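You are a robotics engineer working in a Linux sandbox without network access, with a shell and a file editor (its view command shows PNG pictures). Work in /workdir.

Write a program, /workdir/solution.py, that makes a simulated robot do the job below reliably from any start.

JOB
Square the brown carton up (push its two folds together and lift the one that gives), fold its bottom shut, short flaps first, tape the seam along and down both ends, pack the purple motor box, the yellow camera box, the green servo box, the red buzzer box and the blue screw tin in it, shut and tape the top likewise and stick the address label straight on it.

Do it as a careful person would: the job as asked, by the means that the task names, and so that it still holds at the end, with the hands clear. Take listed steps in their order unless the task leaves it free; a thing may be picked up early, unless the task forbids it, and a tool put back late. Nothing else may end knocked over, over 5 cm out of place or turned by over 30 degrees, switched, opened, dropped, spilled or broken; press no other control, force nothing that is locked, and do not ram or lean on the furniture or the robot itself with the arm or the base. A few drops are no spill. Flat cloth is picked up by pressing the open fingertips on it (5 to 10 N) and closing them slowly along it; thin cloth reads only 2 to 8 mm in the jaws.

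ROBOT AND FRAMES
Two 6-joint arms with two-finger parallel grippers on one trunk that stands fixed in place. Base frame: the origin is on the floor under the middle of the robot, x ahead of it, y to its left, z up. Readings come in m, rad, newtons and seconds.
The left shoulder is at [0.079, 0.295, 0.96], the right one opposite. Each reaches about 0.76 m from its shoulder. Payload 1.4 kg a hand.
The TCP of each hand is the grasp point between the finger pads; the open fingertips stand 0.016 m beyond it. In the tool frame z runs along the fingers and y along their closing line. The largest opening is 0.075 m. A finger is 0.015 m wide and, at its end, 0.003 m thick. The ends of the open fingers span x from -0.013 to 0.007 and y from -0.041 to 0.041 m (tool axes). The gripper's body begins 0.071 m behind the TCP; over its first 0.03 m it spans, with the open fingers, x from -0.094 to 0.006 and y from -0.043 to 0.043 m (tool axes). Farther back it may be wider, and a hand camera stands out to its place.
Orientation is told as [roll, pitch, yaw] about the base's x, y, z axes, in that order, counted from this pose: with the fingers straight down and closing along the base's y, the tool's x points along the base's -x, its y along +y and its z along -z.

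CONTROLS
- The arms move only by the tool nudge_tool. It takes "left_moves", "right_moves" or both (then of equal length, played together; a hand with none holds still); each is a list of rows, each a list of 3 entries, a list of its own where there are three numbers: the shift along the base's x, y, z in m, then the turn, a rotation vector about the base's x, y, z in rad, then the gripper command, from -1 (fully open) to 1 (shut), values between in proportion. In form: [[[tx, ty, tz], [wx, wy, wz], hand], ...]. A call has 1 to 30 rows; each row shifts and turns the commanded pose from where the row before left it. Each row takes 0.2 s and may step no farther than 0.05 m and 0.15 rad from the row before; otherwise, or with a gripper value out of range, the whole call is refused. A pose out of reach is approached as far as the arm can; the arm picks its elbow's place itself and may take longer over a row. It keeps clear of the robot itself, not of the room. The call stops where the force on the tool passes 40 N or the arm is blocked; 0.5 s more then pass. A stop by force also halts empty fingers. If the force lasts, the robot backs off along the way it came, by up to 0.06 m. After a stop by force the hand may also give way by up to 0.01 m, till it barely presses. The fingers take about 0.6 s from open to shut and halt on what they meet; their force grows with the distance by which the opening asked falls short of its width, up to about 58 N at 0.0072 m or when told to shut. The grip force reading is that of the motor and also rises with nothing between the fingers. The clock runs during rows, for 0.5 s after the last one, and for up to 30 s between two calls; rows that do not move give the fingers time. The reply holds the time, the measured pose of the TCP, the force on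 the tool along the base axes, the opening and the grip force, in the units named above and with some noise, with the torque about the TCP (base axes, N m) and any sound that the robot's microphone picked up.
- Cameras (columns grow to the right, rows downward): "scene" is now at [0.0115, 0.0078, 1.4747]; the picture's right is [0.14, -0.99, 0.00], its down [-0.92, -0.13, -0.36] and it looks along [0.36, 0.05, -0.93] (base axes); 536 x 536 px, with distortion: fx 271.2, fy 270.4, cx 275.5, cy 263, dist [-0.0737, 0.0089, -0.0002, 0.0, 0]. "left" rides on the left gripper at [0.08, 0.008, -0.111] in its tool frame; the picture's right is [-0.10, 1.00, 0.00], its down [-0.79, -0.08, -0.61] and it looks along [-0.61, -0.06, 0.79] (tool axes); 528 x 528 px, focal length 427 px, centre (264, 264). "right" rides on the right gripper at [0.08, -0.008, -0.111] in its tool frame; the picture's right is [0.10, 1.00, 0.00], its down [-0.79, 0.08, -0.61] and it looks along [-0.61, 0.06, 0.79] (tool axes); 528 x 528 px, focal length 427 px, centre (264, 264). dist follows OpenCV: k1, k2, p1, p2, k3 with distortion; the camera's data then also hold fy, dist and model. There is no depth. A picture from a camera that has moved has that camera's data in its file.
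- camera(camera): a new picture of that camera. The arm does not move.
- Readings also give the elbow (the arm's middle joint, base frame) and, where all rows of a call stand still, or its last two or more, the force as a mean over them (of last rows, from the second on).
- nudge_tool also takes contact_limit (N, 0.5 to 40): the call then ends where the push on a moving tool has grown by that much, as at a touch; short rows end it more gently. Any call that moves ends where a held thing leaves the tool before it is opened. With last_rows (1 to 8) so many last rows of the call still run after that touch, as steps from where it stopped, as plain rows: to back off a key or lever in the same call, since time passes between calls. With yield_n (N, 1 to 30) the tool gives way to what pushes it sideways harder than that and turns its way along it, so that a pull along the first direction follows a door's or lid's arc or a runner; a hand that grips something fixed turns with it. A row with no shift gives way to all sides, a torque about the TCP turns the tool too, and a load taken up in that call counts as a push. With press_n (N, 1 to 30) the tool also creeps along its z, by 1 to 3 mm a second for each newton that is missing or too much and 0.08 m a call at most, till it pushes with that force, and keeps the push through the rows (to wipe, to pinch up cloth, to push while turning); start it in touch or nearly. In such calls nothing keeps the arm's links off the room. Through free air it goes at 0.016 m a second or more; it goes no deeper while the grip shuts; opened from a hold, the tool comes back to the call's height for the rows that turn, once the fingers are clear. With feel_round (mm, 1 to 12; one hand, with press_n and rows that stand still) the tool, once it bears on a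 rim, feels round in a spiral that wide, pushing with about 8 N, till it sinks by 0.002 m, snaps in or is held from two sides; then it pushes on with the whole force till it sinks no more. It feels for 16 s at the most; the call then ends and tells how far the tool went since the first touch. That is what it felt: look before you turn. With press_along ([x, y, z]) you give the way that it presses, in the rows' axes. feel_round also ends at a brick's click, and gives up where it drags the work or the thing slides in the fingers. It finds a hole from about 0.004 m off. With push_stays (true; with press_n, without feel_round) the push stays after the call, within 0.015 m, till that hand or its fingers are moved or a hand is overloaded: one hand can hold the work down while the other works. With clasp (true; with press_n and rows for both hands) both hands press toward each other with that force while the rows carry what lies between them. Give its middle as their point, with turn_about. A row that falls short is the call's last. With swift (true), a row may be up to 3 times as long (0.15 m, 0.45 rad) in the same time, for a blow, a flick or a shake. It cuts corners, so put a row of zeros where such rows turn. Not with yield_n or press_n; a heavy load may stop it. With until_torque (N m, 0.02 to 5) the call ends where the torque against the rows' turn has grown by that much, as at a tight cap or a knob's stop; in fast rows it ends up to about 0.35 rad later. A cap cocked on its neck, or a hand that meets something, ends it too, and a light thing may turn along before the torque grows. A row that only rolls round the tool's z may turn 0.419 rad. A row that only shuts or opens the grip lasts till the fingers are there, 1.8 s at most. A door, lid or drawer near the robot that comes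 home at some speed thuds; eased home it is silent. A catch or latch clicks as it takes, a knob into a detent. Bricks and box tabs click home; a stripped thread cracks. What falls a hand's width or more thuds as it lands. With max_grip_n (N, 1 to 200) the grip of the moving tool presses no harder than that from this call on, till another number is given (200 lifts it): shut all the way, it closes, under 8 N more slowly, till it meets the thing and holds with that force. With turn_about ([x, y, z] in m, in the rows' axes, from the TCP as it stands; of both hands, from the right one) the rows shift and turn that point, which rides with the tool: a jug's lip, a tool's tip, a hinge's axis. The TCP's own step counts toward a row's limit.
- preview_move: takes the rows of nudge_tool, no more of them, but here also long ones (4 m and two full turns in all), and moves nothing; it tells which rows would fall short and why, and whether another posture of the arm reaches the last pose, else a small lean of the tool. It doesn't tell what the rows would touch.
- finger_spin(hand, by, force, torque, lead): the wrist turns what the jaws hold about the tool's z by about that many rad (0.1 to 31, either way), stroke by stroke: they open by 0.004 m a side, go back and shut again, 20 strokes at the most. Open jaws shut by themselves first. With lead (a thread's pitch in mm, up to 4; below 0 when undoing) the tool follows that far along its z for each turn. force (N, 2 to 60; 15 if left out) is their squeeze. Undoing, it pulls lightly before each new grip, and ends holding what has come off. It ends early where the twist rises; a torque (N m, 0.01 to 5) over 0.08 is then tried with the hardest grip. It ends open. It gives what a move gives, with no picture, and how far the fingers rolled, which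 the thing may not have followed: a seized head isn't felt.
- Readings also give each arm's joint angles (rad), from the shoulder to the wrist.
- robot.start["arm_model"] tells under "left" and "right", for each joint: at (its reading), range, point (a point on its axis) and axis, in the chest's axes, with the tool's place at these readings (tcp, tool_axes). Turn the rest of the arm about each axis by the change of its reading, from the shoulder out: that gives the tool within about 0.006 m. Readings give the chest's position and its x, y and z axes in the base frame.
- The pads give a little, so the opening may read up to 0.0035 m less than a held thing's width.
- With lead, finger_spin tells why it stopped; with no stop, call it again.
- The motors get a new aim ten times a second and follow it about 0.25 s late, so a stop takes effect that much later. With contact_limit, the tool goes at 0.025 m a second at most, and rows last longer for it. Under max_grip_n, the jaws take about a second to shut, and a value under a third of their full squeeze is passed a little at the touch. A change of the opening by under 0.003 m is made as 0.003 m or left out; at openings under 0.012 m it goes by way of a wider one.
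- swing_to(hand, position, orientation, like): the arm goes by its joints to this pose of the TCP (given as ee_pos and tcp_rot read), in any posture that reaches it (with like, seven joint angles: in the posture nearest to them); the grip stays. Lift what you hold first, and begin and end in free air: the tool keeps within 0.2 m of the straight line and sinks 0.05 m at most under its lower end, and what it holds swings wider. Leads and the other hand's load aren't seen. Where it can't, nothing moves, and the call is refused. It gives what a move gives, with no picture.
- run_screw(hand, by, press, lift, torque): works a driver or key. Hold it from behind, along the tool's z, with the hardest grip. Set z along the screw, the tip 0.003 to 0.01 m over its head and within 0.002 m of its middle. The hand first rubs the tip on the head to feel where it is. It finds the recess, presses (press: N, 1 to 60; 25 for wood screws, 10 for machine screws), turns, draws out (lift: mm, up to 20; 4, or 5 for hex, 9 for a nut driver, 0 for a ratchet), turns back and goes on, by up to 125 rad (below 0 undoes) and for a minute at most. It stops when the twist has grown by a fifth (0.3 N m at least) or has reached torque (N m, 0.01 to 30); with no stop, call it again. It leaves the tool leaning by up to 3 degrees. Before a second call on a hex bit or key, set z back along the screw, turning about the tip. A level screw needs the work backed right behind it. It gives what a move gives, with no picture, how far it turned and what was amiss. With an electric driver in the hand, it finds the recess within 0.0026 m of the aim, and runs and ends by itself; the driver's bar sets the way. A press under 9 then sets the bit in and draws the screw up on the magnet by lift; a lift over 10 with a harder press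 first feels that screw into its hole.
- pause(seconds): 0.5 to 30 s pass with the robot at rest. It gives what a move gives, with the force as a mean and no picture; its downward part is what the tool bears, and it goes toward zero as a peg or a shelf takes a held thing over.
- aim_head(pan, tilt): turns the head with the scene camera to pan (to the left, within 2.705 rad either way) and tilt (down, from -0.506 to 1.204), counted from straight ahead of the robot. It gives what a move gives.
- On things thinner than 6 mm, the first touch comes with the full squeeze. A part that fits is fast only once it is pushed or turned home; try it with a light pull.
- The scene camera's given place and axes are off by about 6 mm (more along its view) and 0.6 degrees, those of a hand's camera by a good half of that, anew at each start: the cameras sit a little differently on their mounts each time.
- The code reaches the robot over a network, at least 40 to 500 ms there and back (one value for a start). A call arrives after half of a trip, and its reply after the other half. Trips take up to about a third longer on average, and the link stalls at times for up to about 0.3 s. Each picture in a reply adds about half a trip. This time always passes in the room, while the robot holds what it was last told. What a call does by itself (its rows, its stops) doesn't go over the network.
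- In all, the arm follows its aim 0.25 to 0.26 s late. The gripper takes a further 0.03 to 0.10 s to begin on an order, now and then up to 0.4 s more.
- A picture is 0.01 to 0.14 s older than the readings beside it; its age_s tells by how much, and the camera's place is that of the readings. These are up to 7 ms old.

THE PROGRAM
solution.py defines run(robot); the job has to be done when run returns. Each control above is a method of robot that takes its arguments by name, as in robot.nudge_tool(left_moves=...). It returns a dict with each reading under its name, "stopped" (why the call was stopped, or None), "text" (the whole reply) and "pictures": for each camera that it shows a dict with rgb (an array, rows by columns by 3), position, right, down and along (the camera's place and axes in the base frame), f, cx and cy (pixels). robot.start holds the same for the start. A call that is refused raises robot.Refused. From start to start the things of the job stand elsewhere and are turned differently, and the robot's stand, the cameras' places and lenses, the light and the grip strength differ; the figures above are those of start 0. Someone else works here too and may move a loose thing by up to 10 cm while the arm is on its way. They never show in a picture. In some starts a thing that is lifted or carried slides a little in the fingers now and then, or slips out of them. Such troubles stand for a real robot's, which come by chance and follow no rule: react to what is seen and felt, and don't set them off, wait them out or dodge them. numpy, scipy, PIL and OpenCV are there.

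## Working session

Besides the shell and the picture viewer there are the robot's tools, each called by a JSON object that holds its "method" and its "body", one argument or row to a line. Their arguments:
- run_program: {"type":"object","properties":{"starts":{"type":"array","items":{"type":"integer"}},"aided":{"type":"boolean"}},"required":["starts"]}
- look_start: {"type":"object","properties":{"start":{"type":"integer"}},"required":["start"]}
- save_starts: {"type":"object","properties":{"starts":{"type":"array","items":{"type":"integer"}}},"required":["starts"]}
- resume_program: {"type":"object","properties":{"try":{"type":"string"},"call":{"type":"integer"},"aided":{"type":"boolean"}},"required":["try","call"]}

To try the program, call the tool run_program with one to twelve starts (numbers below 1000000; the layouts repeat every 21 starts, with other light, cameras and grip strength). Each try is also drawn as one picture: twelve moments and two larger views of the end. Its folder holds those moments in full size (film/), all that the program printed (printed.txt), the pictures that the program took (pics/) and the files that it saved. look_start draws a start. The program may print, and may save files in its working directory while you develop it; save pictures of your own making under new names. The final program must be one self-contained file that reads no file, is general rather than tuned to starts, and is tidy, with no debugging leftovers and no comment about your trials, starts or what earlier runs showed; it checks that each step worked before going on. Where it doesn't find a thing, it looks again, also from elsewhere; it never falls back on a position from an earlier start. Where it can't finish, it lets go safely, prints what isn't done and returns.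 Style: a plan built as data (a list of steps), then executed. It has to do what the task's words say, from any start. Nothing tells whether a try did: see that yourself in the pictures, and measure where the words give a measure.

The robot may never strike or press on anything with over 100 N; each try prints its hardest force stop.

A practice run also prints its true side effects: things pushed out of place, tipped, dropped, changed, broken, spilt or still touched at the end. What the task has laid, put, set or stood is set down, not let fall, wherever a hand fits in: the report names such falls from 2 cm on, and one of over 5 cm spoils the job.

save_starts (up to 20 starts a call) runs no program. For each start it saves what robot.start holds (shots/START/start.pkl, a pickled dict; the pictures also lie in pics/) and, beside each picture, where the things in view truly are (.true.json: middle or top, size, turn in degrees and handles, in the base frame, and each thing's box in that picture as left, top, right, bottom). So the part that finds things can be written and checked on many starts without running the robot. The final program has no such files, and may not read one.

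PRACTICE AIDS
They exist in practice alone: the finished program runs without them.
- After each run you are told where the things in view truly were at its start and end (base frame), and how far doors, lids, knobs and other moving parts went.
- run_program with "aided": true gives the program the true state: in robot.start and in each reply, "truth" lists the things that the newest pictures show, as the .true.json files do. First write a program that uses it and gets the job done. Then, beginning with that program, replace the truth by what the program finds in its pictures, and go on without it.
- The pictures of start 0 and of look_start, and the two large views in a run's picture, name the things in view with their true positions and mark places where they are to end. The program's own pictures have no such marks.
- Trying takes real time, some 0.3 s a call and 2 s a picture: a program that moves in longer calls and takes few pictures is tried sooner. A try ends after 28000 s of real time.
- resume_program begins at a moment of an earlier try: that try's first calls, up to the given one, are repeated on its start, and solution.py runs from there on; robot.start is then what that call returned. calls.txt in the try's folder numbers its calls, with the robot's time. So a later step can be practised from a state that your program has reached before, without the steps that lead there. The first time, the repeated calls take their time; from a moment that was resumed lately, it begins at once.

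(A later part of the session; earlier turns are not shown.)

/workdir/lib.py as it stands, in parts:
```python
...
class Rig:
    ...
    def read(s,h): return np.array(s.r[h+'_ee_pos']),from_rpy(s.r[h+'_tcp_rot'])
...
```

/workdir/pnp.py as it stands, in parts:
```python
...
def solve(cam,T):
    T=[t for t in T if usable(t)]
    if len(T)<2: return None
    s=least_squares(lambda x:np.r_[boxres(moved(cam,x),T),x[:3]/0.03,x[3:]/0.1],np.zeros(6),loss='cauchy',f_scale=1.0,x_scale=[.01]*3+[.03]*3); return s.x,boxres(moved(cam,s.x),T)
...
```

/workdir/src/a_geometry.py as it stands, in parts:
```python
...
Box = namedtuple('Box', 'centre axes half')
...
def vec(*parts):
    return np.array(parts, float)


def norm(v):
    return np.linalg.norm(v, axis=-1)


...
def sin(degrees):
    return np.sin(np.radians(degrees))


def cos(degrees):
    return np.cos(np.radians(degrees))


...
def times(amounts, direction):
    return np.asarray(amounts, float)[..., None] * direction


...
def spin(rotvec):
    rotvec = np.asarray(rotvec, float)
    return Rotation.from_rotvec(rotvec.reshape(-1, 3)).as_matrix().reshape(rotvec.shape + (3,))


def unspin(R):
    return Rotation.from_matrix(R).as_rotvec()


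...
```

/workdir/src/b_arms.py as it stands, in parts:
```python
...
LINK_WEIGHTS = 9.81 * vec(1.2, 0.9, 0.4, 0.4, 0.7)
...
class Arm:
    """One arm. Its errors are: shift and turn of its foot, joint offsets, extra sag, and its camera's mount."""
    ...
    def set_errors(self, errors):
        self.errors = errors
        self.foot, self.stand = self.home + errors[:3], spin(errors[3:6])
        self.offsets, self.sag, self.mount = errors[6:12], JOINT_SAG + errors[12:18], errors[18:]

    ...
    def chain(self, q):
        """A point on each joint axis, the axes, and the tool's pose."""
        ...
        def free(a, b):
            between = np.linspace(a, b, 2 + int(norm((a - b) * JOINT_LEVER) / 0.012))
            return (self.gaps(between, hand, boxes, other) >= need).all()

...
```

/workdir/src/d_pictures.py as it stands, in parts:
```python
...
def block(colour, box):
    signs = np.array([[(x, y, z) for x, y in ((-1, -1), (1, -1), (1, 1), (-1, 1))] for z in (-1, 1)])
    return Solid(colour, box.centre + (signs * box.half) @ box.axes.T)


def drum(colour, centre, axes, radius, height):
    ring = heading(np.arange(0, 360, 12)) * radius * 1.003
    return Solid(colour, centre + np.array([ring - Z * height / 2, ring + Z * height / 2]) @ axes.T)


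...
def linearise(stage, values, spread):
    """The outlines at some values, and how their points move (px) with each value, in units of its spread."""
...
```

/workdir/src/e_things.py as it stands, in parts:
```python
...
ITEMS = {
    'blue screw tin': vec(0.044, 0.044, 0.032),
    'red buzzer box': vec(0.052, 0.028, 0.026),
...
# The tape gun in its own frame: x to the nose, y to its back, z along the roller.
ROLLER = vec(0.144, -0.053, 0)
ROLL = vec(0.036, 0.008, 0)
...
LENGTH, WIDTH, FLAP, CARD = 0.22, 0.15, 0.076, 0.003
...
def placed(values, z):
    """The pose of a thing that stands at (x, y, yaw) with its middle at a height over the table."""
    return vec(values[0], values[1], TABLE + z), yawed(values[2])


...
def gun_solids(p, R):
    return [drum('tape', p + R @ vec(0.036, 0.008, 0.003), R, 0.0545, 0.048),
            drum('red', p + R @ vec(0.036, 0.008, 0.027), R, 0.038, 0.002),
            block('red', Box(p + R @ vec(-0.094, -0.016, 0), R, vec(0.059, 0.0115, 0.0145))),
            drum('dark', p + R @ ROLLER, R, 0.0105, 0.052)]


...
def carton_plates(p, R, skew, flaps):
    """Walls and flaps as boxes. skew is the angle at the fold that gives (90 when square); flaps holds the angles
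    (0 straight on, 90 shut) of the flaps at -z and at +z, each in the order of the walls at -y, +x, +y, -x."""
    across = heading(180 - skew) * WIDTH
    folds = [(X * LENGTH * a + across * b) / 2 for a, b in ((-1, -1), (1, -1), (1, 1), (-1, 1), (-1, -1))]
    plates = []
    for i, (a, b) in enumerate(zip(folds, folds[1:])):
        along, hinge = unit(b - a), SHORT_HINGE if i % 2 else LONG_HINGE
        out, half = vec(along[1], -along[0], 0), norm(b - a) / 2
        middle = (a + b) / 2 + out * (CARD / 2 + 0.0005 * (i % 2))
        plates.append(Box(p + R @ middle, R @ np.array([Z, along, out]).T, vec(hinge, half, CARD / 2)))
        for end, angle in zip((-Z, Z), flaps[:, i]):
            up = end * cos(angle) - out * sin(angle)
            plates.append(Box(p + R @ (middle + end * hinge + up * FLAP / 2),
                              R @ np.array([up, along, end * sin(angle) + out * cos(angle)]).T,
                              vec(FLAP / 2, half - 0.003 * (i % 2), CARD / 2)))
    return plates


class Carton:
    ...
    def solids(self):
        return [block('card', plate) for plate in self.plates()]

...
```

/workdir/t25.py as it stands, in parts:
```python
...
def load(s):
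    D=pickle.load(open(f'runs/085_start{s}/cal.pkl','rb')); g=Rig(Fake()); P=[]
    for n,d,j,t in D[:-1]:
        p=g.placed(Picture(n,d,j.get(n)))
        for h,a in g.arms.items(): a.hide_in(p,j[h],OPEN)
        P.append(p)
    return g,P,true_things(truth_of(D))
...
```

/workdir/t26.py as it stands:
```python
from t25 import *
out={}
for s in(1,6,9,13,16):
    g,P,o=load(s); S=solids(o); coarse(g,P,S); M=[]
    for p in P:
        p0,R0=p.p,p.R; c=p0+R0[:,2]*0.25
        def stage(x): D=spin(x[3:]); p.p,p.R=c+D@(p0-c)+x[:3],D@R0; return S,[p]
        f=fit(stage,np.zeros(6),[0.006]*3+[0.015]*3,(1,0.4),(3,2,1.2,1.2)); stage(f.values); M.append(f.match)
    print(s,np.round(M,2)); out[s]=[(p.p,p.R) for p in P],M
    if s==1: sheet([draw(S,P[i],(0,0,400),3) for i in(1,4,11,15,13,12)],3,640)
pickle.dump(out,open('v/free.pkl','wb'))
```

```bash
cd /workdir && python lay.py && cp v/a.png v/layouts.png; for r in 024 025 032 035; do echo "== $r"; cat runs/${r}_start4/solution.py; done; for r in 082 083 084; do echo "== $r"; cat runs/${r}_start4/solution.py; done; grep -n "def graspR" -A4 lib.py plan.py; grep -n "def gunR" -A4 lib.py plan.py
```

```text
== 024
import sys; sys.path.insert(0,'/workdir')
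from lib import *
def run(robot):
    g=Rig(robot)
    g.note(robot.aim_head(pan=0,tilt=1.0))
    p=np.radians(35)
    RL=tool(V(np.sin(p),0,-np.cos(p)),Y)
    off=V(-0.003,0,0.016)
    RR=Rx(30)@DOWN
    R=V(0.415,-0.138-0.012,0.74)
    def tipnow():
        p,R=g.pose('left'); return p+R@off
    g.move(right=tip(R+Z*0.15,RR)+(1,),left=(None,None,1))
    g.swing('left',*at(V(0.35,0.105,0.85),RL,off))
    g.move(left=at(V(0.352,0.105,0.78),RL,off),right=tip(R+Z*0.025,RR),hold=2)
    g.move(right=(g.cmd['right'][0]-Z*0.05,None),contact_limit=3)
    g.move(left=(g.cmd['left'][0]-Z*0.05,None),contact_limit=3)
    t0=tipnow(); print(t0)
    g.move(left=[(g.cmd['left'][0]+Z*0.012,None),(g.cmd['left'][0]+V(-0.045,0,0.012),None)],step=0.01)
    want=t0+V(-0.038,0,-0.0065)
    g.move(left=at(want,RL,off),step=0.01)
    for i in range(7):
        e=want-tipnow()
        g.move(left=(g.cmd['left'][0]+e*Z*0.8+X*0.004,None)); print(tipnow(),brief(g,['left bottom flap']))
    g.look('left')
    for i in range(3):
        g.move(left=(g.cmd['left'][0]+V(0,0,-0.003),None),hold=1)
        print(tipnow(),g.force('left'),brief(g,['left bottom flap']))
    g.look('left')
    g.save('a')
    b=g.truth['brown carton']; c=np.array(b['centre'])+Rz(b['yaw'])@V(0.11,-0.035,0); c[2]=0.7445; print(c)
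    def arc(a):
        a=np.radians(a); g.move(right=tip(c+0.135*V(0,-np.cos(a),np.sin(a)),Rx(min(45,30+np.degrees(a)))@DOWN),hold=1,step=0.015)
        print(g.force('left'),g.force('right'),brief(g))
    for a in (0,10,20,35,50,65,80,95,110,125):
        arc(a)
        if a==20 and g.truth['brown carton left wall']['now']<5: return
    g.look('left');g.look('right')
    g.save('b')
    for a in (110,95,80,65,50): arc(a)
== 025
import sys; sys.path.insert(0,'/workdir')
from lib import *
def run(robot):
    g=Rig(robot); g.load('024_start4/b')
    c=V(0.4263,0.021,0.7445)
    def arc(A):
        g.move(right=[tip(c+0.13*V(0,-np.cos(np.radians(a)),np.sin(np.radians(a))),Rx(np.interp(a,[110,150],[45,25]))@DOWN) for a in A],hold=1,step=0.02)
        print(A[-1],g.force('left'),g.force('right'),brief(g,['left wall']),g.r['clock'])
    arc([133]); arc([120,105,90,75,60]); 
    arc([75,90,105,120,133]); g.note(robot.pause(seconds=10)); arc([120,105,90,75,60]); 
    arc([75,90,105,120,135,145]); arc([135,120,105,90,75])
    g.note(robot.pause(seconds=20)); print(brief(g))
    g.save('a')
    arc([90,105,120,135,145,152]); arc([135,120,105,90,75])
    g.save('b')
== 032
import sys; sys.path.insert(0,'/workdir')
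from lib import *
def pinchR(psi,pitch,s=1):
    p=np.radians(pitch); return Rz(psi)@tool(V(np.sin(p),0,-np.cos(p)),s*Y)
def tumble(P,psi,al,pitch,s):
    B=P+Rz(psi)@Ry(al)@V(-0.163,0,0.155); R=pinchR(psi,pitch,s); return B-0.058*R[:,2],R
def plan(s):
    P0=V(0.587,0.136,0.74); psi=0; P1=V(0.47,0.07,0.74)-Rz(psi)@X*0.078
    W=[tumble(P0,0,0,65,s),tumble(P0,0,20,55,s),tumble((P0+P1)/2,psi/2,22,50,s),tumble(P1+X*0.03,psi,28,45,s),tumble(P1,psi,36,40,s)]
    W+=[tumble(P1,psi,a,np.interp(a,[25,60,90],[45,20,35]),s) for a in range(46,91,11)]
    return W
if __name__=='__main__':
  for h in SIDE:
    for s in (1,-1):
        print(h,s,[float(round(margin(h,p,R),2)) for p,R in plan(s)])
def run(robot):
    g=Rig(robot); g.load('025_start4/a'); s=1; h='left'
    p,R=g.cmd['left']
    g.move(left=[(p+V(-0.03,0,0.02),None),(p+V(-0.05,0.0,0.12),None,-0.6)],right=(g.cmd['right'][0]+V(0,-0.15,0.08),None))
    W=plan(s); p,R=W[0]
    g.move(left=jway(g,h,p-0.05*R[:,2]-Z*0.015,R),hold=1); g.show(h); g.look(h)
    g.move(left=(p-Z*0.018,R),step=0.015,hold=1); g.look(h)
    g.move(left=[(p-Z*0.018,R,0.2),(p-Z*0.009,R,0.6),(p,R,1)],hold=4); g.show(h); print(state(g))
    g.save('a')
    for w in W[1:]:
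        g.move(left=w,step=0.015,turn=0.06); print(state(g))
    g.show(h)
    p,R=g.cmd[h]
    g.move(left=[(p+X*0.01,R,0.3),(p+X*0.025,R,-0.3)],hold=2)
    g.move(left=(p+Z*0.06,R)); print(state(g))
    g.save('b')
== 035
import sys; sys.path.insert(0,'/workdir')
from lib import *
def pinchR(psi,pitch,s=1):
    p=np.radians(pitch); return Rz(psi)@tool(V(np.sin(p),0,-np.cos(p)),s*Y)
def tumble(P,psi,al,pitch,s=1):
    B=P+Rz(psi)@Ry(al)@V(-0.163,0,0.155); R=pinchR(psi,pitch,s); return B-0.058*R[:,2],R
def fold(g,h,a,r=0.06,gap=0.002):
    c,R=g.mem['f']; n=R[:,0]*SIDE[h]; c=c+n*0.112+Z*0.042
    a=np.radians(a); d=-np.sin(a)*n+np.cos(a)*Z; o=np.cos(a)*n+np.sin(a)*Z
    R=tool(-Z*np.cos(0.65)-n*np.sin(0.65)+X*0.15,n)
    return at(c+r*d+gap*o,R,V(-0.002,0,0.016))
def run(robot):
    g=Rig(robot); g.load('032_start4/a'); h='left'
    P0=V(0.587,0.136,0.74); P1=V(0.40,0.136,0.74)
    for w in [[tumble(P0,0,20,60),tumble((P0+P1)/2,0,22,58)],[tumble(P1+X*0.03,0,28,52),tumble(P1,0,36,46)],[tumble(P1,0,46,38),tumble(P1,0,57,30),tumble(P1,0,68,28)]]:
        g.move(left=w,step=0.015,turn=0.06); print(state(g))
    R=g.cmd[h][1]
    g.move(left=(None,None,0.2),hold=3); print(state(g))
    g.move(left=[(P1+Ry(a)@V(-0.163-0.058,0,0.155),R) for a in (75,82,90)],step=0.01); print(state(g))
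    g.move(left=(g.cmd[h][0]+V(-0.01,0,0.06),R)); print(state(g)); g.mem['f']=g.mem['carton']
    g.save('a')
    g.move(left=(g.cmd['left'][0]+V(-0.05,0.15,0.03),None,1),right=(None,None,1))
    g.move(**{h:jway(g,h,fold(g,h,0,gap=0.04)[0]+Z*0.04,fold(g,h,0)[1]) for h in SIDE})
    g.move(**{h:fold(g,h,0,gap=0.02) for h in SIDE}); print(state(g))
    g.save('b')
    def go(A,**kw): g.move(**{h:[fold(g,h,a) for a in A] for h in SIDE},step=0.01,**kw); print(A[-1],g.force('left'),g.force('right'),state(g),g.r['clock'])
    go([0,15,30]); go([45,60]); go([75,90])
    if g.truth['brown carton left bottom flap']['now']<50: return
    g.save('c')
    go([75,60,45,30,15]); go([30,45,60,75,90]); g.note(robot.pause(seconds=30)); go([75,60,45,30,15])
    go([30,45,60,75,90,105,120,130]); g.look('left'); g.look('right');  go([115,100,85,70,55])
    go([70,85,100,115,130]);  g.note(robot.pause(seconds=15)); go([115,100,85,70,55])
    g.save('d')
== 082
import sys; sys.path.insert(0,'/workdir')
from prim import *
def run(robot):
    g=Rig(robot); g.load('081_start4/c'); g.cmd={h:g.pose(h) for h in SIDE}; h='left'; st(g); t=g.truth['address label']; d=Rz(t['yaw'])@Y; d*=np.sign(d[0]); E=np.array(t['centre'])-d*0.057
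    print({(p,sx):round(float(margin(h,*at(E+d*0.018,labelR(d,p,sx),TIP))),2) for p in(10,20,30) for sx in(1,-1)})
    sx=-1; R=labelR(d,20,sx); W=lambda s,z=0:at(E+d*s+Z*z,R,TIP)
    goto(g,h,W(-0.04,0.005),0.032); s=Servo(g,h); s.go(W(-0.02)); s.go(W(-0.005)); s.go(W(0.008)); s.go(W(0.018)); print(linfo(g,h),s.e); g.save('a')
    g.hand(h,0); print(linfo(g,h))
    for a,z in((0.016,0.012),(0.008,0.03),(-0.005,0.055),(-0.02,0.08),(-0.03,0.12)): s.go(W(a,z)); print(linfo(g,h),s.e)
    g.look(); g.mem['sx']=sx; g.save('b')
== 083
import sys; sys.path.insert(0,'/workdir')
from prim import *
def run(robot):
    g=Rig(robot); g.load('082_start4/b'); h='left'; print(st(g)); c,d=box(g); d=d*np.sign(d[0]); n=np.cross(Z,d); top=0.0475; b=0.033
    R=labelR(d,22,-1); W=lambda s,z:at(c+d*s+n*b+Z*(top+z),R,TIP)
    del g.truth['address label']; g.mem['load']={h:np.array([(x,y,z,0.02) for x in(-0.02,0.02) for y,z in((0.005,0.04),(0.02,0.09))])}
    goto(g,h,W(-0.02,0.10)); s=Servo(g,h); s.go(W(-0.02,0.08)); s.go(W(-0.02,0.068)); print(lloc(g,d,h),s.e); g.mem['load']={}
    for z in(0.055,0.04,0.025,0.014,0.007):
        s.go(W(0.057-np.sqrt(0.095**2-z*z),z)); print(z,lloc(g,d,h),s.e)
    g.look(); g.save('a'); k='right'; del g.truth['address label']
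    Rk=tool(-Z+n*0.45+d*0.1,d); K=lambda s,l,z=0:at(c+d*s+n*(b+l)+Z*(top+z),Rk,V(-0.003,0,0.018))
    print(margin(k,*K(0.04,0,0.03)),margin(k,*K(-0.05,0.03,0)))
    goto(g,k,K(0.03,0,0.03),0); sk=Servo(g,k); sk.go(K(0.03,0,0.008)); P=lambda s,l,F:pressed(k,(lambda w:(w[0]+sk.c*V(1,1,0),w[1]))(K(s,l)),Z*F)
    g.move(right=P(0.03,0,6),step=0.005,hold=2); print('press',lloc(g,d,h),g.force(k))
    g.move(right=P(0.0,0,6),step=0.008,hold=1); print('wipe',lloc(g,d,h),g.force(k)); g.save('b')
    g.hand(h,0.014); print('open',lloc(g,d,h),g.force(h))
    for a in(0.008,0.016,0.025,0.04): s.go(W(-0.038-a,0.013+a*0.2)); print(a,lloc(g,d,h),g.force(h))
    g.move(left=W(-0.12,0.06)); g.save('c')
    g.move(right=P(-0.05,0,6),step=0.008,hold=1); print('wipe',lloc(g,d,h),g.force(k))
    g.move(right=K(-0.05,0,0.04)); park(g,k); print(lloc(g,d,h),st(g)); g.save('d')
== 084
import sys; sys.path.insert(0,'/workdir')
from prim import *
def run(robot):
    g=Rig(robot); g.load('083_start4/a'); h='left'; c,d=box(g); d=d*np.sign(d[0]); n=np.cross(Z,d); top=0.0475; b=0.033
    R=labelR(d,22,-1); W=lambda s,z:at(c+d*s+n*b+Z*(top+z),R,TIP); s=Servo(g,h); s.c=g.cmd[h][0]-W(-0.0377,0.007)[0]
    k='right'; g.truth.pop('address label',0); best=(-9,)
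    for p in(20,30,40):
      for az in range(0,360,30):
        for sx in(1,-1):
          Rk=tool(-Z+Rz(az)@X*np.tan(np.radians(p)),n*sx); ws=[at(c+d*a+n*b+Z*(top+z),Rk,V(-0.003,0,0.018)) for a,z in((0.04,0.03),(0,0))]
          m=min(margin(k,*w) for w in ws)
          if m>0.15:
            sc=min(gaps(k,[ik(k,*w) for w in ws],hand_balls(k,0),[],other_of(g,k)).min(),0.03)*10+min(m,0.3)-0.003*p
            if sc>best[0]: best=(sc,Rk,p,az,sx,m)
    Rk=best[1]; print(best[0],best[2:]); K=lambda s,l,z=0:at(c+d*s+n*(b+l)+Z*(top+z),Rk,V(-0.003,0,0.018))
    goto(g,k,K(0.03,0,0.03),0); sk=Servo(g,k); sk.go(K(0.03,0,0.008)); P=lambda s,l,F:pressed(k,(lambda w:(w[0]+sk.c*V(1,1,0),w[1]))(K(s,l)),Z*F)
    g.move(right=P(0.03,0,6),step=0.005,hold=2); print('press',lloc(g,d,h),g.force(k))
    g.move(right=P(0.0,0,6),step=0.008,hold=1); print('wipe',lloc(g,d,h),g.force(k)); g.save('b')
    g.hand(h,0.014); print('open',lloc(g,d,h),g.force(h))
    for a in(0.008,0.016,0.025,0.04): s.go(W(-0.038-a,0.013+a*0.2)); print(a,lloc(g,d,h),g.force(h))
    g.move(left=W(-0.12,0.06)); g.save('c')
    g.move(right=P(-0.05,0,6),step=0.008,hold=1); print('wipe',lloc(g,d,h),g.force(k))
    g.move(right=K(-0.05,0,0.04)); g.truth.pop('address label',0); park(g,k); print(lloc(g,d,h),st(g)); g.save('d')
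lib.py:174:def graspR(al,flip):
lib.py-175-    a=np.radians(al); z=V(np.sin(a),0,-np.cos(a)); y=Y*flip; return np.c_[np.cross(y,z),y,z]
lib.py-176-def aimpose(h,target,d,dist,x=-Z,up=0.15):
lib.py-177-    a=unit(CAMA[h]+V(0.79,0,0.61)*up); R=Rot.align_vectors([unit(d),x],[a,X],weights=[np.inf,1])[0].as_matrix()
lib.py-178-    return target-unit(d)*dist-R@CAMP[h],R
lib.py:172:def gunR(t,e):
lib.py-173-    e=np.radians(e); u=-np.cos(e)*t-np.sin(e)*Z; v=-np.sin(e)*t+np.cos(e)*Z; return np.c_[u,v,np.cross(u,v)]
lib.py-174-def graspR(al,flip):
lib.py-175-    a=np.radians(al); z=V(np.sin(a),0,-np.cos(a)); y=Y*flip; return np.c_[np.cross(y,z),y,z]
lib.py-176-def aimpose(h,target,d,dist,x=-Z,up=0.15):
```

View /workdir/v/layouts.png

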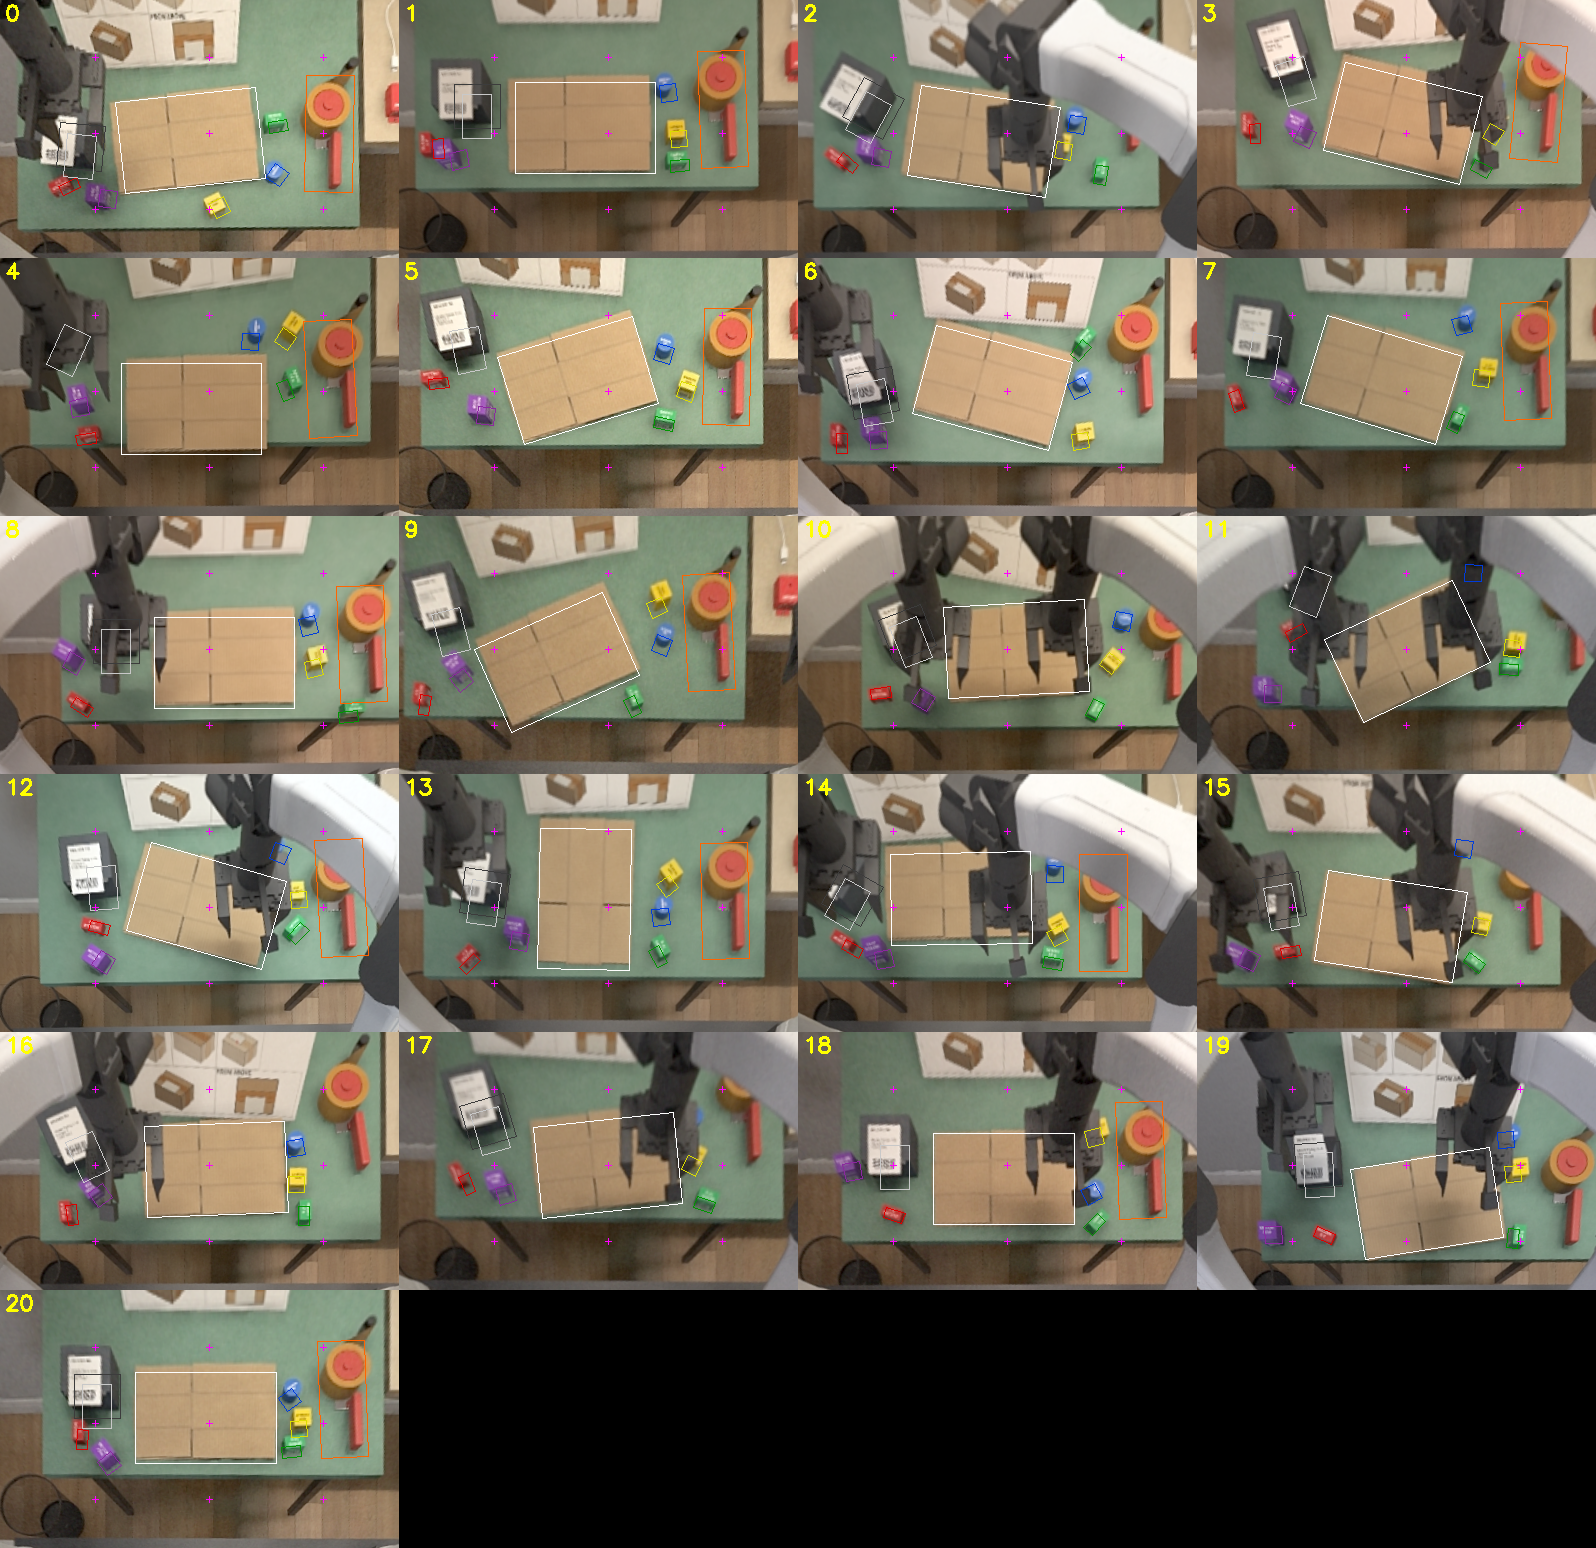

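```bash
cd /workdir && python - <<'E'
import re
s=open('src/e_things.py').read()
s=s.replace("ROLLER = vec(0.144, -0.053, 0)","ROLLER = vec(0.143, -0.052, 0)")
s=s.replace("""    return [drum('tape', p + R @ vec(0.036, 0.008, 0.003), R, 0.0545, 0.048),
            drum('red', p + R @ vec(0.036, 0.008, 0.027), R, 0.038, 0.002),
            block('red', Box(p + R @ vec(-0.094, -0.016, 0), R, vec(0.059, 0.0115, 0.0145))),
            drum('dark', p + R @ ROLLER, R, 0.0105, 0.052)]""","""    return [drum('tape', p + R @ vec(0.036, 0.0085, 0.001), R, 0.054, 0.0485),
            drum('red', p + R @ vec(0.036, 0.0085, 0.0253), R, 0.037, 0.002),
            block('red', Box(p + R @ vec(-0.0884, -0.018, 0.0005), R, vec(0.0645, 0.0095, 0.015))),
            drum('dark', p + R @ ROLLER, R, 0.0115, 0.0525)]""")
s=s.replace("vec(FLAP / 2, half - 0.003 * (i % 2), CARD / 2)","vec(FLAP / 2, half - 0.0035, CARD / 2)")
s=s.replace("'blue screw tin': vec(0.044, 0.044, 0.032)","'blue screw tin': vec(0.043, 0.043, 0.032)")
open('src/e_things.py','w').write(s)
E
python t26.py
cat > t28.py <<'E'
from t25 import *
from scipy.optimize import least_squares
import sys
F=pickle.load(open('v/free.pkl','rb'))
for s in(1,6,9,13,16):
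    g,P,o=load(s); S=solids(o)
    for h,a in g.arms.items():
        I=[i for i,p in enumerate(P) if p.name==h and F[s][1][i]>0.3]; H=[]
        for i in I:
            p=P[i]; p0,R0=F[s][0][i]
            def stage(x): p.p,p.R=p0+x[:3],spin(x[3:])@R0; return S,[p]
            O,_,J=linearise(stage,np.zeros(6),np.full(6,0.001)); H.append(np.linalg.cholesky(J.T@J*1e6/len(J)*40/0.6**2+np.eye(6)*1e3).T)
        n=len(I)
        def res(x,show=False):
            a.set_errors(x[:24]*Arm.ERROR_SPREAD); r=[x]
            for k,i in enumerate(I):
                p=g.placed(P[i],x[24+6*k:30+6*k]*0.002); p0,R0=F[s][0][i]; r.append(H[k]@np.r_[p.p-p0,unspin(p.R@R0.T)])
            return np.concatenate(r)
        r=least_squares(res,np.zeros(24+6*n),loss='soft_l1',f_scale=2); e=r.x[:24]*Arm.ERROR_SPREAD*1000
        print(s,h[0],n,'foot',e[:3].round(),e[3:6].round(),'off',e[6:12].round(),'sag',e[12:18].round(1),'mnt',e[18:].round(),'noise',(r.x[24:].reshape(-1,6).std(0)*2).round(1),'res %.1f'%r.fun[24+6*n:].std())
E
python t28.py
```

```text
left [ 3.  2. 27.  6.  1. 49. 14.  5. 12.] 0.37 1.8
right [-12.   7.  11.  26. -17. -21.  12.  -3.  10.] 0.34 1.7
[ 4.  2. -2. -6. 14.  4.] 0.6831932710008236
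1 [0.68 0.59 0.7  0.6  0.54 0.54 0.58 0.62 0.54 0.57 0.61 0.47 0.77 0.63 0.73 0.55 0.65 0.62 0.59]
left [  8. -21.   9.  -2.  -2.  78.   3.   7.   5.] 0.31 1.6
right [  3.  17.  28. -75.   0.  18.  -4.  -2.  20.] 0.38 1.6
[-8.  2. -1. -8.  4. -5.] 0.7127047900266945
6 [0.72 0.59 0.47 0.68 0.78 0.51 0.45 0.48 0.61 0.53 0.49 0.53 0.59 0.47 0.68 0.55 0.52 0.66 0.38]
left [  2.  -5.  29. -74. -13.  -6.  -4.   9.   5.] 0.3 1.6
right [-11.   7.  13.  28. -19. -77.  13.   3.   5.] 0.39 1.5
[ -5.   3.  -9. -13.  -1.  -8.] 0.698643789494497
9 [0.7  0.57 0.63 0.53 0.56 0.66 0.47 0.47 0.6  0.64 0.5  0.45 0.56 0.52 0.7  0.54 0.56 0.55 0.56]
left [ -1. -14.   6.  20. -20.  16.  12.   1.   1.] 0.33 1.6
right [ -2.  19.   8.  35. -30.  31.  17.  -3.  11.] 0.35 1.6
[ -2.   4.  -8. -10.  -2.  -2.] 0.7096730147293041
13 [0.71 0.6  0.56 0.57 0.56 0.47 0.53 0.55 0.51 0.52 0.51 0.56 0.56 0.58 0.51 0.71 0.53 0.74 0.49]
left [ -6.  -0. -14.  -3. -32.  19.   1.   6.   0.] 0.38 1.5
right [-15.  17.  25.  11. -40.  -0.  12.  -3.  17.] 0.31 1.5
[-0. -1. -1. -2.  9.  2.] 0.663877507483045
16 [0.67 0.47 0.66 0.5  0.51 0.58 0.49 0.56 0.53 0.72 0.47 0.41 0.47 0.52 0.55 0.68 0.47 0.68 0.72]
1 l 9 foot [13.  4. -6.] [ -6. -14.  -0.] off [ 5. -8.  7. 27. -2. 57.] sag [-0.   1.3  0.2  1.4 -5.2  0. ] mnt [-4.  2.  1.  1.  9.  7.] noise [2.6 2.5 1.3 1.7 1.7 2.2] res 1.9
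1 r 9 foot [11.  1.  4.] [ -2. -16.  -1.] off [ -8.  14.  16.  22. -14. -19.] sag [-0.  -0.  -0.  -0.1 -7.3 -0. ] mnt [-1. -1. -1. -3. -5. -3.] noise [1.2 0.6 0.7 0.7 1.3 1.7] res 0.9
6 l 9 foot [ 2.  2. -4.] [ 1. -7.  0.] off [ -0. -12.  -3.  10.  -2.  68.] sag [  0.    0.3  -0.1 -11.   -4.2  -0. ] mnt [ -2.  -0.   5. -13.   1.   1.] noise [1.9 2.6 2.5 1.5 1.3 1.5] res 1.8
6 r 9 foot [-11.   0.  -3.] [ -1. -17.  -0.] off [ -5.  14. -21. -25.  -4.  20.] sag [-0.  -0.2 -0.2 -0.2 -3.3  0. ] mnt [ 4. -2. -1. -4. -1. -2.] noise [2.6 1.4 0.7 1.6 1.2 1. ] res 1.1
9 l 9 foot [-7.  4. -2.] [-1. -4.  0.] off [ -3. -15.   4. -41. -14.  -5.] sag [-0.   0.1  0.2 -1.1 -1.8 -0. ] mnt [-2. -2.  1.  7.  1.  2.] noise [1.1 1.6 0.9 1.1 1.7 2.3] res 1.3
9 r 9 foot [13.  3.  1.] [-6. -5. -1.] off [-11.  -2.  12.  35. -22. -70.] sag [-0.   0.1 -0.  -2.6 -1.2  0. ] mnt [-0.  1. -6.  1.  1.  0.] noise [1.  1.3 1.1 1.  1.3 1.7] res 1.2
13 l 9 foot [ 8. -1. -1.] [ 3. -3.  0.] off [ -5. -16.  20.   1. -20.  15.] sag [ 0.   0.5 -0.7  0.2 -1.9  0. ] mnt [-3. -2. -2. -1.  2.  3.] noise [2.  0.7 1.9 0.7 1.5 2.9] res 1.1
13 r 9 foot [ 9. -1. -3.] [  1. -20.  -1.] off [-11.  12.  -5.  47. -33.  21.] sag [ 0.   0.4 -0.4  0.2 -0.6 -0. ] mnt [-0. -0. -0.  5. -5. -3.] noise [1.6 2.4 1.  1.8 0.8 1.7] res 0.8
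16 l 9 foot [ 1.  4. -3.] [ 1. -3.  0.] off [ -8. -19.   4. -13. -33.  18.] sag [-0.   1.2 -0.2 -5.1 -5.6 -0. ] mnt [-1. -2.  5. -5.  2.  2.] noise [2.7 1.3 0.9 2.1 1.5 2.4] res 0.9
16 r 9 foot [14. -1. -2.] [ -0. -22.  -1.] off [-11.  11.  11.  34. -38.   4.] sag [ 0.   0.2 -0.2  0.3  0.4 -0. ] mnt [  2.   3. -14.  -3.  -3.  -3.] noise [1.1 1.3 0.9 1.7 0.9 2.3] res 1.5
```

```bash
cd /workdir && cat > t29.py <<'E'
from t25 import *
import sys
F=pickle.load(open('v/free.pkl','rb'))
D=[]
for s in(1,6,9,13,16):
    g,P,o=load(s); S=solids(o)
    for h,a in g.arms.items():
        for i,p in enumerate(P):
            if p.name!=h: continue
            p0,R0=F[s][0][i]
            def stage(x): p.p,p.R=p0+x[:3],spin(x[3:])@R0; return S,[p]
            O,_,J=linearise(stage,np.zeros(6),np.full(6,0.001)); H=J.T@J*1e6/len(J)*40/0.6**2+np.eye(6)*1e3
            pr,Rr=p.reading; q=p.joints; pts,ax,tp,tR=a.chain(q)
            places = np.array([pts[1:3].mean(0), pts[2:4].mean(0), pts[3], pts[4], tp + tR @ vec(-0.044, 0, -0.12)])
            load_=(np.einsum('jlk,jk->jl', np.cross(places - pts[:, None], times(LINK_WEIGHTS,-Z)), ax) * np.triu(np.ones((6, 5)), -1)).sum(1)
            D.append(dict(s=s,h=h,q=q,y=np.r_[p0-pr,unspin(R0@Rr.T)],C=np.linalg.inv(H),pr=pr,Rr=Rr,pts=pts,ax=ax,load=load_,home=a.home,tR=tR))
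pickle.dump(D,open('v/D.pkl','wb'))
E
python t29.py; cat > t30.py <<'E'
import pickle,numpy as np
np.set_printoptions(precision=1,suppress=True,linewidth=170)
D=pickle.load(open('v/D.pkl','rb')); E=np.eye(3)
def Jq(d): return np.vstack([np.cross(d['ax'],d['pr']-d['pts']).T,d['ax'].T])
def Jfoot(d): return np.block([[E,np.cross(E,d['pr']-d['home']).T],[0*E,E]])
def Jm(d): return np.block([[d['Rr'],0*E],[0*E,d['Rr']]])
def Jlen(d):
    p=d['pts']; U=[p[1]-p[0],p[2]-p[1],p[3]-p[2],p[4]-p[3],d['tR'][:,2]]; return np.vstack([np.array([u/np.linalg.norm(u) for u in U]).T,np.zeros((3,5))])
T={'off':(Jq,'sh',[.012,.012,.012,.04,.04,.04]),'mount':(Jm,'sh',[.002]*3+[.005]*3),'foot':(Jfoot,'sh',[.004]*3+[.006]*3),'footA':(Jfoot,'h',[.01]*3+[.02]*3),'footS':(Jfoot,'s',[.004]*3+[.006]*3),'footG':(Jfoot,'',[.01]*3+[.02]*3),
 'sag':(lambda d:Jq(d)*d['load'],'',[.01]*6),'sagS':(lambda d:Jq(d)*d['load'],'sh',[.001,.001,.001,.004,.004,.004]),'play':(lambda d:Jq(d)*np.tanh(d['load']/.05),'',[.005]*6),'playS':(lambda d:Jq(d)*np.tanh(d['load']/.05),'sh',[.002]*6),
 'len':(Jlen,'sh',[.002]*5),'lenG':(Jlen,'',[.005]*5),'mountG':(Jm,'',[.005]*6),'gain':(lambda d:Jq(d)*(d['q']-[0,0.3,1.5,0,1.57,0]),'sh',[.01]*6),'gainG':(lambda d:Jq(d)*(d['q']-[0,0.3,1.5,0,1.57,0]),'',[.01]*6),'gainA':(lambda d:Jq(d)*(d['q']-[0,0.3,1.5,0,1.57,0]),'h',[.01]*6),
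 'sin':(lambda d:np.hstack([Jq(d)*np.sin(d['q']),Jq(d)*np.cos(d['q'])]),'sh',[.008]*12),'sin2':(lambda d:np.hstack([Jq(d)*np.sin(2*d['q']),Jq(d)*np.cos(2*d['q'])]),'sh',[.004]*12),'offA':(Jq,'h',[.015]*6)}
def run(names,noise=.002,show=()):
    cols=[];tags=[]
    for n in names:
        f,by,sd=T[n]; K=sorted({tuple(d[k] for k in by) for d in D})
        for key in K:
            cols.append(np.vstack([f(d)*sd*(tuple(d[k] for k in by)==key) for d in D])); tags.append((n,key,np.array(sd)))
    A=np.hstack(cols); y=np.concatenate([d['y'] for d in D]); N=np.zeros((len(y),len(y)))
    for i,d in enumerate(D): N[6*i:6*i+6,6*i:6*i+6]=d['C']*2+Jq(d)@Jq(d).T*noise**2
    K=A@A.T+N; al=np.linalg.solve(K,y); x=A.T@al; print(names,noise,'chi %.0f logdet %.0f total %.0f'%(y@al,np.linalg.slogdet(K)[1]+6000,y@al+np.linalg.slogdet(K)[1]+6000)); i=0
    for n,key,sd in tags:
        if n in show: print('  ',n,key,x[i:i+len(sd)]*sd*1000)
        i+=len(sd)
    return (N@al).reshape(-1,6)
if __name__=='__main__':
    b=['off','mount','sag','play']; run(b,show=['sag','play'])
    for n in T:
        if n not in b: run(b+[n],show=[n] if T[n][1]!='sh' else [])
E
python t30.py
```

```text
['off', 'mount', 'sag', 'play'] 0.002 chi 3886 logdet -196 total 3690
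   sag () [  0.    0.7   1.7   7.3 -24.9   0. ]
   play () [ 0.   1.3 -5.8  3.2  2.   0. ]
['off', 'mount', 'sag', 'play', 'foot'] 0.002 chi 1043 logdet -49 total 994
['off', 'mount', 'sag', 'play', 'footA'] 0.002 chi 2469 logdet -127 total 2342
   footA ('left',) [ 3.9  2.8 -3.6  1.1 -7.6  0.7]
   footA ('right',) [  7.8  -0.   -0.8  -3.7 -16.5  -7.3]
['off', 'mount', 'sag', 'play', 'footS'] 0.002 chi 1992 logdet -105 total 1887
   footS (1,) [ 12.5   2.8  -2.1  -2.7 -12.   -2.4]
   footS (6,) [ -3.7   1.6  -4.1  -2.9 -10.8   0.7]
   footS (9,) [ 4.5  4.3  0.   0.6 -1.  -5.3]
   footS (13,) [ 8.2 -0.2 -1.7  1.1 -9.8 -2.2]
   footS (16,) [  7.3   1.7  -4.8   2.3 -12.5  -4. ]
['off', 'mount', 'sag', 'play', 'footG'] 0.002 chi 2761 logdet -157 total 2604
   footG () [  6.1   2.   -2.9  -0.4 -11.3  -6.9]
['off', 'mount', 'sag', 'play', 'sagS'] 0.002 chi 3728 logdet -163 total 3565
['off', 'mount', 'sag', 'play', 'playS'] 0.002 chi 3740 logdet -171 total 3569
['off', 'mount', 'sag', 'play', 'len'] 0.002 chi 2923 logdet -115 total 2808
['off', 'mount', 'sag', 'play', 'lenG'] 0.002 chi 3645 logdet -170 total 3474
   lenG () [ 3.6 -3.  -1.  -4.4  2.4]
['off', 'mount', 'sag', 'play', 'mountG'] 0.002 chi 3874 logdet -179 total 3695
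   mountG () [-1.3 -1.6  1.2 -1.2  2.7 -3.1]
['off', 'mount', 'sag', 'play', 'gain'] 0.002 chi 3245 logdet 3 total 3248
['off', 'mount', 'sag', 'play', 'gainG'] 0.002 chi 3772 logdet -170 total 3603
   gainG () [ -1.8   1.8  -8.2 -12.4   7.7  -0.3]
['off', 'mount', 'sag', 'play', 'gainA'] 0.002 chi 3626 logdet -144 total 3483
   gainA ('left',) [ -1.   -0.1 -12.8 -11.8   0.4  -0.5]
   gainA ('right',) [ -2.5   5.1  -4.3 -19.3   6.7  -0.1]
['off', 'mount', 'sag', 'play', 'sin'] 0.002 chi 3040 logdet 21 total 3061
['off', 'mount', 'sag', 'play', 'sin2'] 0.002 chi 2956 logdet -11 total 2944
['off', 'mount', 'sag', 'play', 'offA'] 0.002 chi 3858 logdet -181 total 3677
   offA ('left',) [-8.6 -8.6 -0.1 -4.9 -5.6 10.2]
   offA ('right',) [-14.3   4.3 -21.3  11.7  -8.5  -6.6]
```

```bash
cd /workdir && cat > t31.py <<'E'
from t30 import *
b=['off','mount','sag','play','foot','footG']; run(b,show=['sag','play','foot','footG'])
for n in T:
    if n not in b: run(b+[n],show=[n] if T[n][1]!='sh' else [])
for z in(.001,.0015,.003): run(b,z)
E
python t31.py
```

```text
['off', 'mount', 'sag', 'play', 'foot', 'footG'] 0.002 chi 1001 logdet -25 total 976
   sag () [ 0.   0.9  0.6  5.7  5.6 -0. ]
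   play () [ 0.   1.6  1.8  1.8  1.1 -0. ]
   foot (1, 'left') [ 8.1  2.9 -2.8 -1.4 -5.  -0.6]
   foot (1, 'right') [ 6.1 -1.2  4.4 -2.6 -3.7 -0.7]
   foot (6, 'left') [-2.9  0.4 -2.2  1.4  3.2  0.9]
   foot (6, 'right') [-16.1  -1.2  -0.7  -0.6  -4.4  -0.3]
   foot (9, 'left') [-11.3   2.6  -0.8   0.7   6.9   1.1]
   foot (9, 'right') [ 7.3  1.6  2.3 -5.5  6.4 -1.4]
   foot (13, 'left') [ 2.4 -1.7  0.6  4.1  5.5  1.4]
   foot (13, 'right') [ 3.9 -2.6 -0.7  0.1 -6.6 -1.5]
   foot (16, 'left') [-4.7  2.4 -0.6  4.7  6.2  2.4]
   foot (16, 'right') [ 8.  -2.8  0.1 -1.1 -9.3 -1.8]
   footG () [ 5.1  1.6 -2.2 -1.1 -9.4 -4.3]
['off', 'mount', 'sag', 'play', 'foot', 'footG', 'footA'] 0.002 chi 991 logdet -2 total 989
   footA ('left',) [-0.   1.8 -1.9  1.7  0.6  3.7]
   footA ('right',) [ 3.5 -0.7  0.4 -2.5 -6.8 -6.4]
['off', 'mount', 'sag', 'play', 'foot', 'footG', 'footS'] 0.002 chi 983 logdet -2 total 980
   footS (1,) [ 4.9  0.6  0.5 -1.4 -3.2 -1. ]
   footS (6,) [-6.3 -0.3 -1.   0.3 -0.6  0.4]
   footS (9,) [-1.2  1.5  0.6 -1.7  4.7 -0.2]
   footS (13,) [ 2.2 -1.4 -0.1  1.5 -0.5 -0.1]
   footS (16,) [ 1.2 -0.1 -0.3  1.2 -1.2  0.4]
['off', 'mount', 'sag', 'play', 'foot', 'footG', 'sagS'] 0.002 chi 967 logdet 5 total 972
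['off', 'mount', 'sag', 'play', 'foot', 'footG', 'playS'] 0.002 chi 983 logdet -4 total 979
['off', 'mount', 'sag', 'play', 'foot', 'footG', 'len'] 0.002 chi 854 logdet 41 total 895
['off', 'mount', 'sag', 'play', 'foot', 'footG', 'lenG'] 0.002 chi 943 logdet -1 total 942
   lenG () [-2.8 -0.3  0.2  0.9 -2.4]
['off', 'mount', 'sag', 'play', 'foot', 'footG', 'mountG'] 0.002 chi 991 logdet -8 total 983
   mountG () [-1.1  0.3 -1.7 -1.5  1.4 -1.4]
['off', 'mount', 'sag', 'play', 'foot', 'footG', 'gain'] 0.002 chi 895 logdet 161 total 1056
['off', 'mount', 'sag', 'play', 'foot', 'footG', 'gainG'] 0.002 chi 995 logdet 1 total 995
   gainG () [-0.4  0.5 -2.  -0.2 -0.9 -0.2]
['off', 'mount', 'sag', 'play', 'foot', 'footG', 'gainA'] 0.002 chi 971 logdet 25 total 997
   gainA ('left',) [ 0.1  4.  -1.8  1.2  2.   0.2]
   gainA ('right',) [-0.8 -0.4 -1.9 -2.7 -2.2 -0.7]
['off', 'mount', 'sag', 'play', 'foot', 'footG', 'sin'] 0.002 chi 862 logdet 176 total 1037
['off', 'mount', 'sag', 'play', 'foot', 'footG', 'sin2'] 0.002 chi 858 logdet 144 total 1002
['off', 'mount', 'sag', 'play', 'foot', 'footG', 'offA'] 0.002 chi 992 logdet -12 total 979
   offA ('left',) [-3.9 -9.7  5.  -1.8 -5.5 13.6]
   offA ('right',) [-5.7  3.4  1.  10.4 -9.4 -3.3]
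['off', 'mount', 'sag', 'play', 'foot', 'footG'] 0.001 chi 1447 logdet -259 total 1188
['off', 'mount', 'sag', 'play', 'foot', 'footG'] 0.0015 chi 1169 logdet -132 total 1038
['off', 'mount', 'sag', 'play', 'foot', 'footG'] 0.003 chi 798 logdet 149 total 947
```

```bash
cd /workdir && cat > t31.py <<'E'
from t30 import *
T['foot']=(Jfoot,'sh',[.01,.003,.003,.004,.008,.004])
b=['off','mount','sag','play','foot','footG','lenG']; run(b,show=['sag','play','off','mount','footG','lenG'])
run(b+['len'],show=['len','lenG'])
for z in(.002,.0025,.003,.004): run(b,z)
for k in range(6):
  for v in(.001,.004):
    z=np.full(6,.002); z[k]=v
    import t30
    def run2(names,noise):
        cols=[]
        for n in names:
            f,by,sd=T[n]
            for key in sorted({tuple(d[k] for k in by) for d in D}): cols.append(np.vstack([f(d)*sd*(tuple(d[k] for k in by)==key) for d in D]))
        A=np.hstack(cols); y=np.concatenate([d['y'] for d in D]); N=np.zeros((len(y),len(y)))
        for i,d in enumerate(D): N[6*i:6*i+6,6*i:6*i+6]=d['C']*4+(Jq(d)*noise)@(Jq(d)*noise).T
        K=A@A.T+N; return y@np.linalg.solve(K,y)+np.linalg.slogdet(K)[1]+6000
    print(k,v,round(run2(b,z)-run2(b,np.full(6,.002))))
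E
python t31.py
```

```text
['off', 'mount', 'sag', 'play', 'foot', 'footG', 'lenG'] 0.002 chi 909 logdet 3 total 912
   off (1, 'left') [ 3.7  7.7  3.6 24.2  1.  61.7]
   off (1, 'right') [ -3.1  13.2   2.2  33.7 -14.5 -18.5]
   off (6, 'left') [-3.6 -2.7 -6.   1.8 -1.  69.4]
   off (6, 'right') [ -0.3  12.5 -20.1 -29.9  -3.7  22.1]
   off (9, 'left') [ -5.3  -9.   -4.6 -38.7 -12.4  -3.8]
   off (9, 'right') [ -5.   -1.3   1.6  40.7 -21.3 -67.5]
   off (13, 'left') [ -5.6  -5.5   5.8   3.6 -18.4  20.2]
   off (13, 'right') [ -6.7  13.4 -10.2  46.8 -31.9  22.3]
   off (16, 'left') [-10.5  -2.   -3.1 -18.9 -32.3  19.8]
   off (16, 'right') [ -7.8  10.6   2.4  37.7 -39.1   5.6]
   mount (1, 'left') [-3.1  1.7  2.2 -0.9  6.7  7.1]
   mount (1, 'right') [-0.9 -1.5 -0.9 -3.1 -3.9 -2.4]
   mount (6, 'left') [ -1.8   0.2   6.4 -10.8   1.1   1.7]
   mount (6, 'right') [ 3.6 -2.  -0.9 -3.  -0.6 -3.4]
   mount (9, 'left') [-2.  -2.3  1.7  6.1  0.1  1.9]
   mount (9, 'right') [-0.4  1.1 -5.8  0.8  0.7 -0.3]
   mount (13, 'left') [-3.2 -2.5 -1.  -0.8  1.6  3.9]
   mount (13, 'right') [ 0.1 -0.4  0.3  4.7 -3.9 -2.8]
   mount (16, 'left') [-1.2 -2.   5.5 -4.2  1.   1.8]
   mount (16, 'right') [  1.8   2.7 -11.8  -2.8  -3.   -3.9]
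   sag () [ 0.   0.6  1.6  5.   0.4 -0. ]
   play () [ 0.   1.6 -4.9  1.3  1.6 -0. ]
   footG () [ 5.8  1.8 -1.8 -1.2 -8.8 -4.3]
   lenG () [-2.8 -0.3  0.3  0.9 -2.3]
['off', 'mount', 'sag', 'play', 'foot', 'footG', 'lenG', 'len'] 0.002 chi 806 logdet 64 total 869
   lenG () [-3.1 -0.3  0.7  0.7 -1.8]
   len (1, 'left') [-2.1  0.9 -1.5  1.7  0.1]
   len (1, 'right') [ 0.9 -0.1  0.7 -1.9  0.5]
   len (6, 'left') [-2.2 -1.5 -0.2  1.2  2.1]
   len (6, 'right') [ 1.9 -0.5 -0.3 -1.6  0.7]
   len (9, 'left') [ 1.5 -0.3  0.5  1.   1.5]
   len (9, 'right') [ 1.5  1.4  1.3  0.7 -2.1]
   len (13, 'left') [-1.2 -0.8 -0.3  0.   0.1]
   len (13, 'right') [ 0.4  0.6  0.4  1.1 -0. ]
   len (16, 'left') [-1.4  1.7 -0.1 -0.1  2.9]
   len (16, 'right') [ 0.1 -1.4 -0.4 -2.  -6.1]
['off', 'mount', 'sag', 'play', 'foot', 'footG', 'lenG'] 0.002 chi 909 logdet 3 total 912
['off', 'mount', 'sag', 'play', 'foot', 'footG', 'lenG'] 0.0025 chi 793 logdet 95 total 887
['off', 'mount', 'sag', 'play', 'foot', 'footG', 'lenG'] 0.003 chi 707 logdet 176 total 883
['off', 'mount', 'sag', 'play', 'foot', 'footG', 'lenG'] 0.004 chi 589 logdet 315 total 904
0 0.001 25
0 0.004 7
1 0.001 -1
1 0.004 22
2 0.001 -6
2 0.004 30
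3 0.001 3
3 0.004 10
4 0.001 2
4 0.004 19
5 0.001 10
5 0.004 7
```

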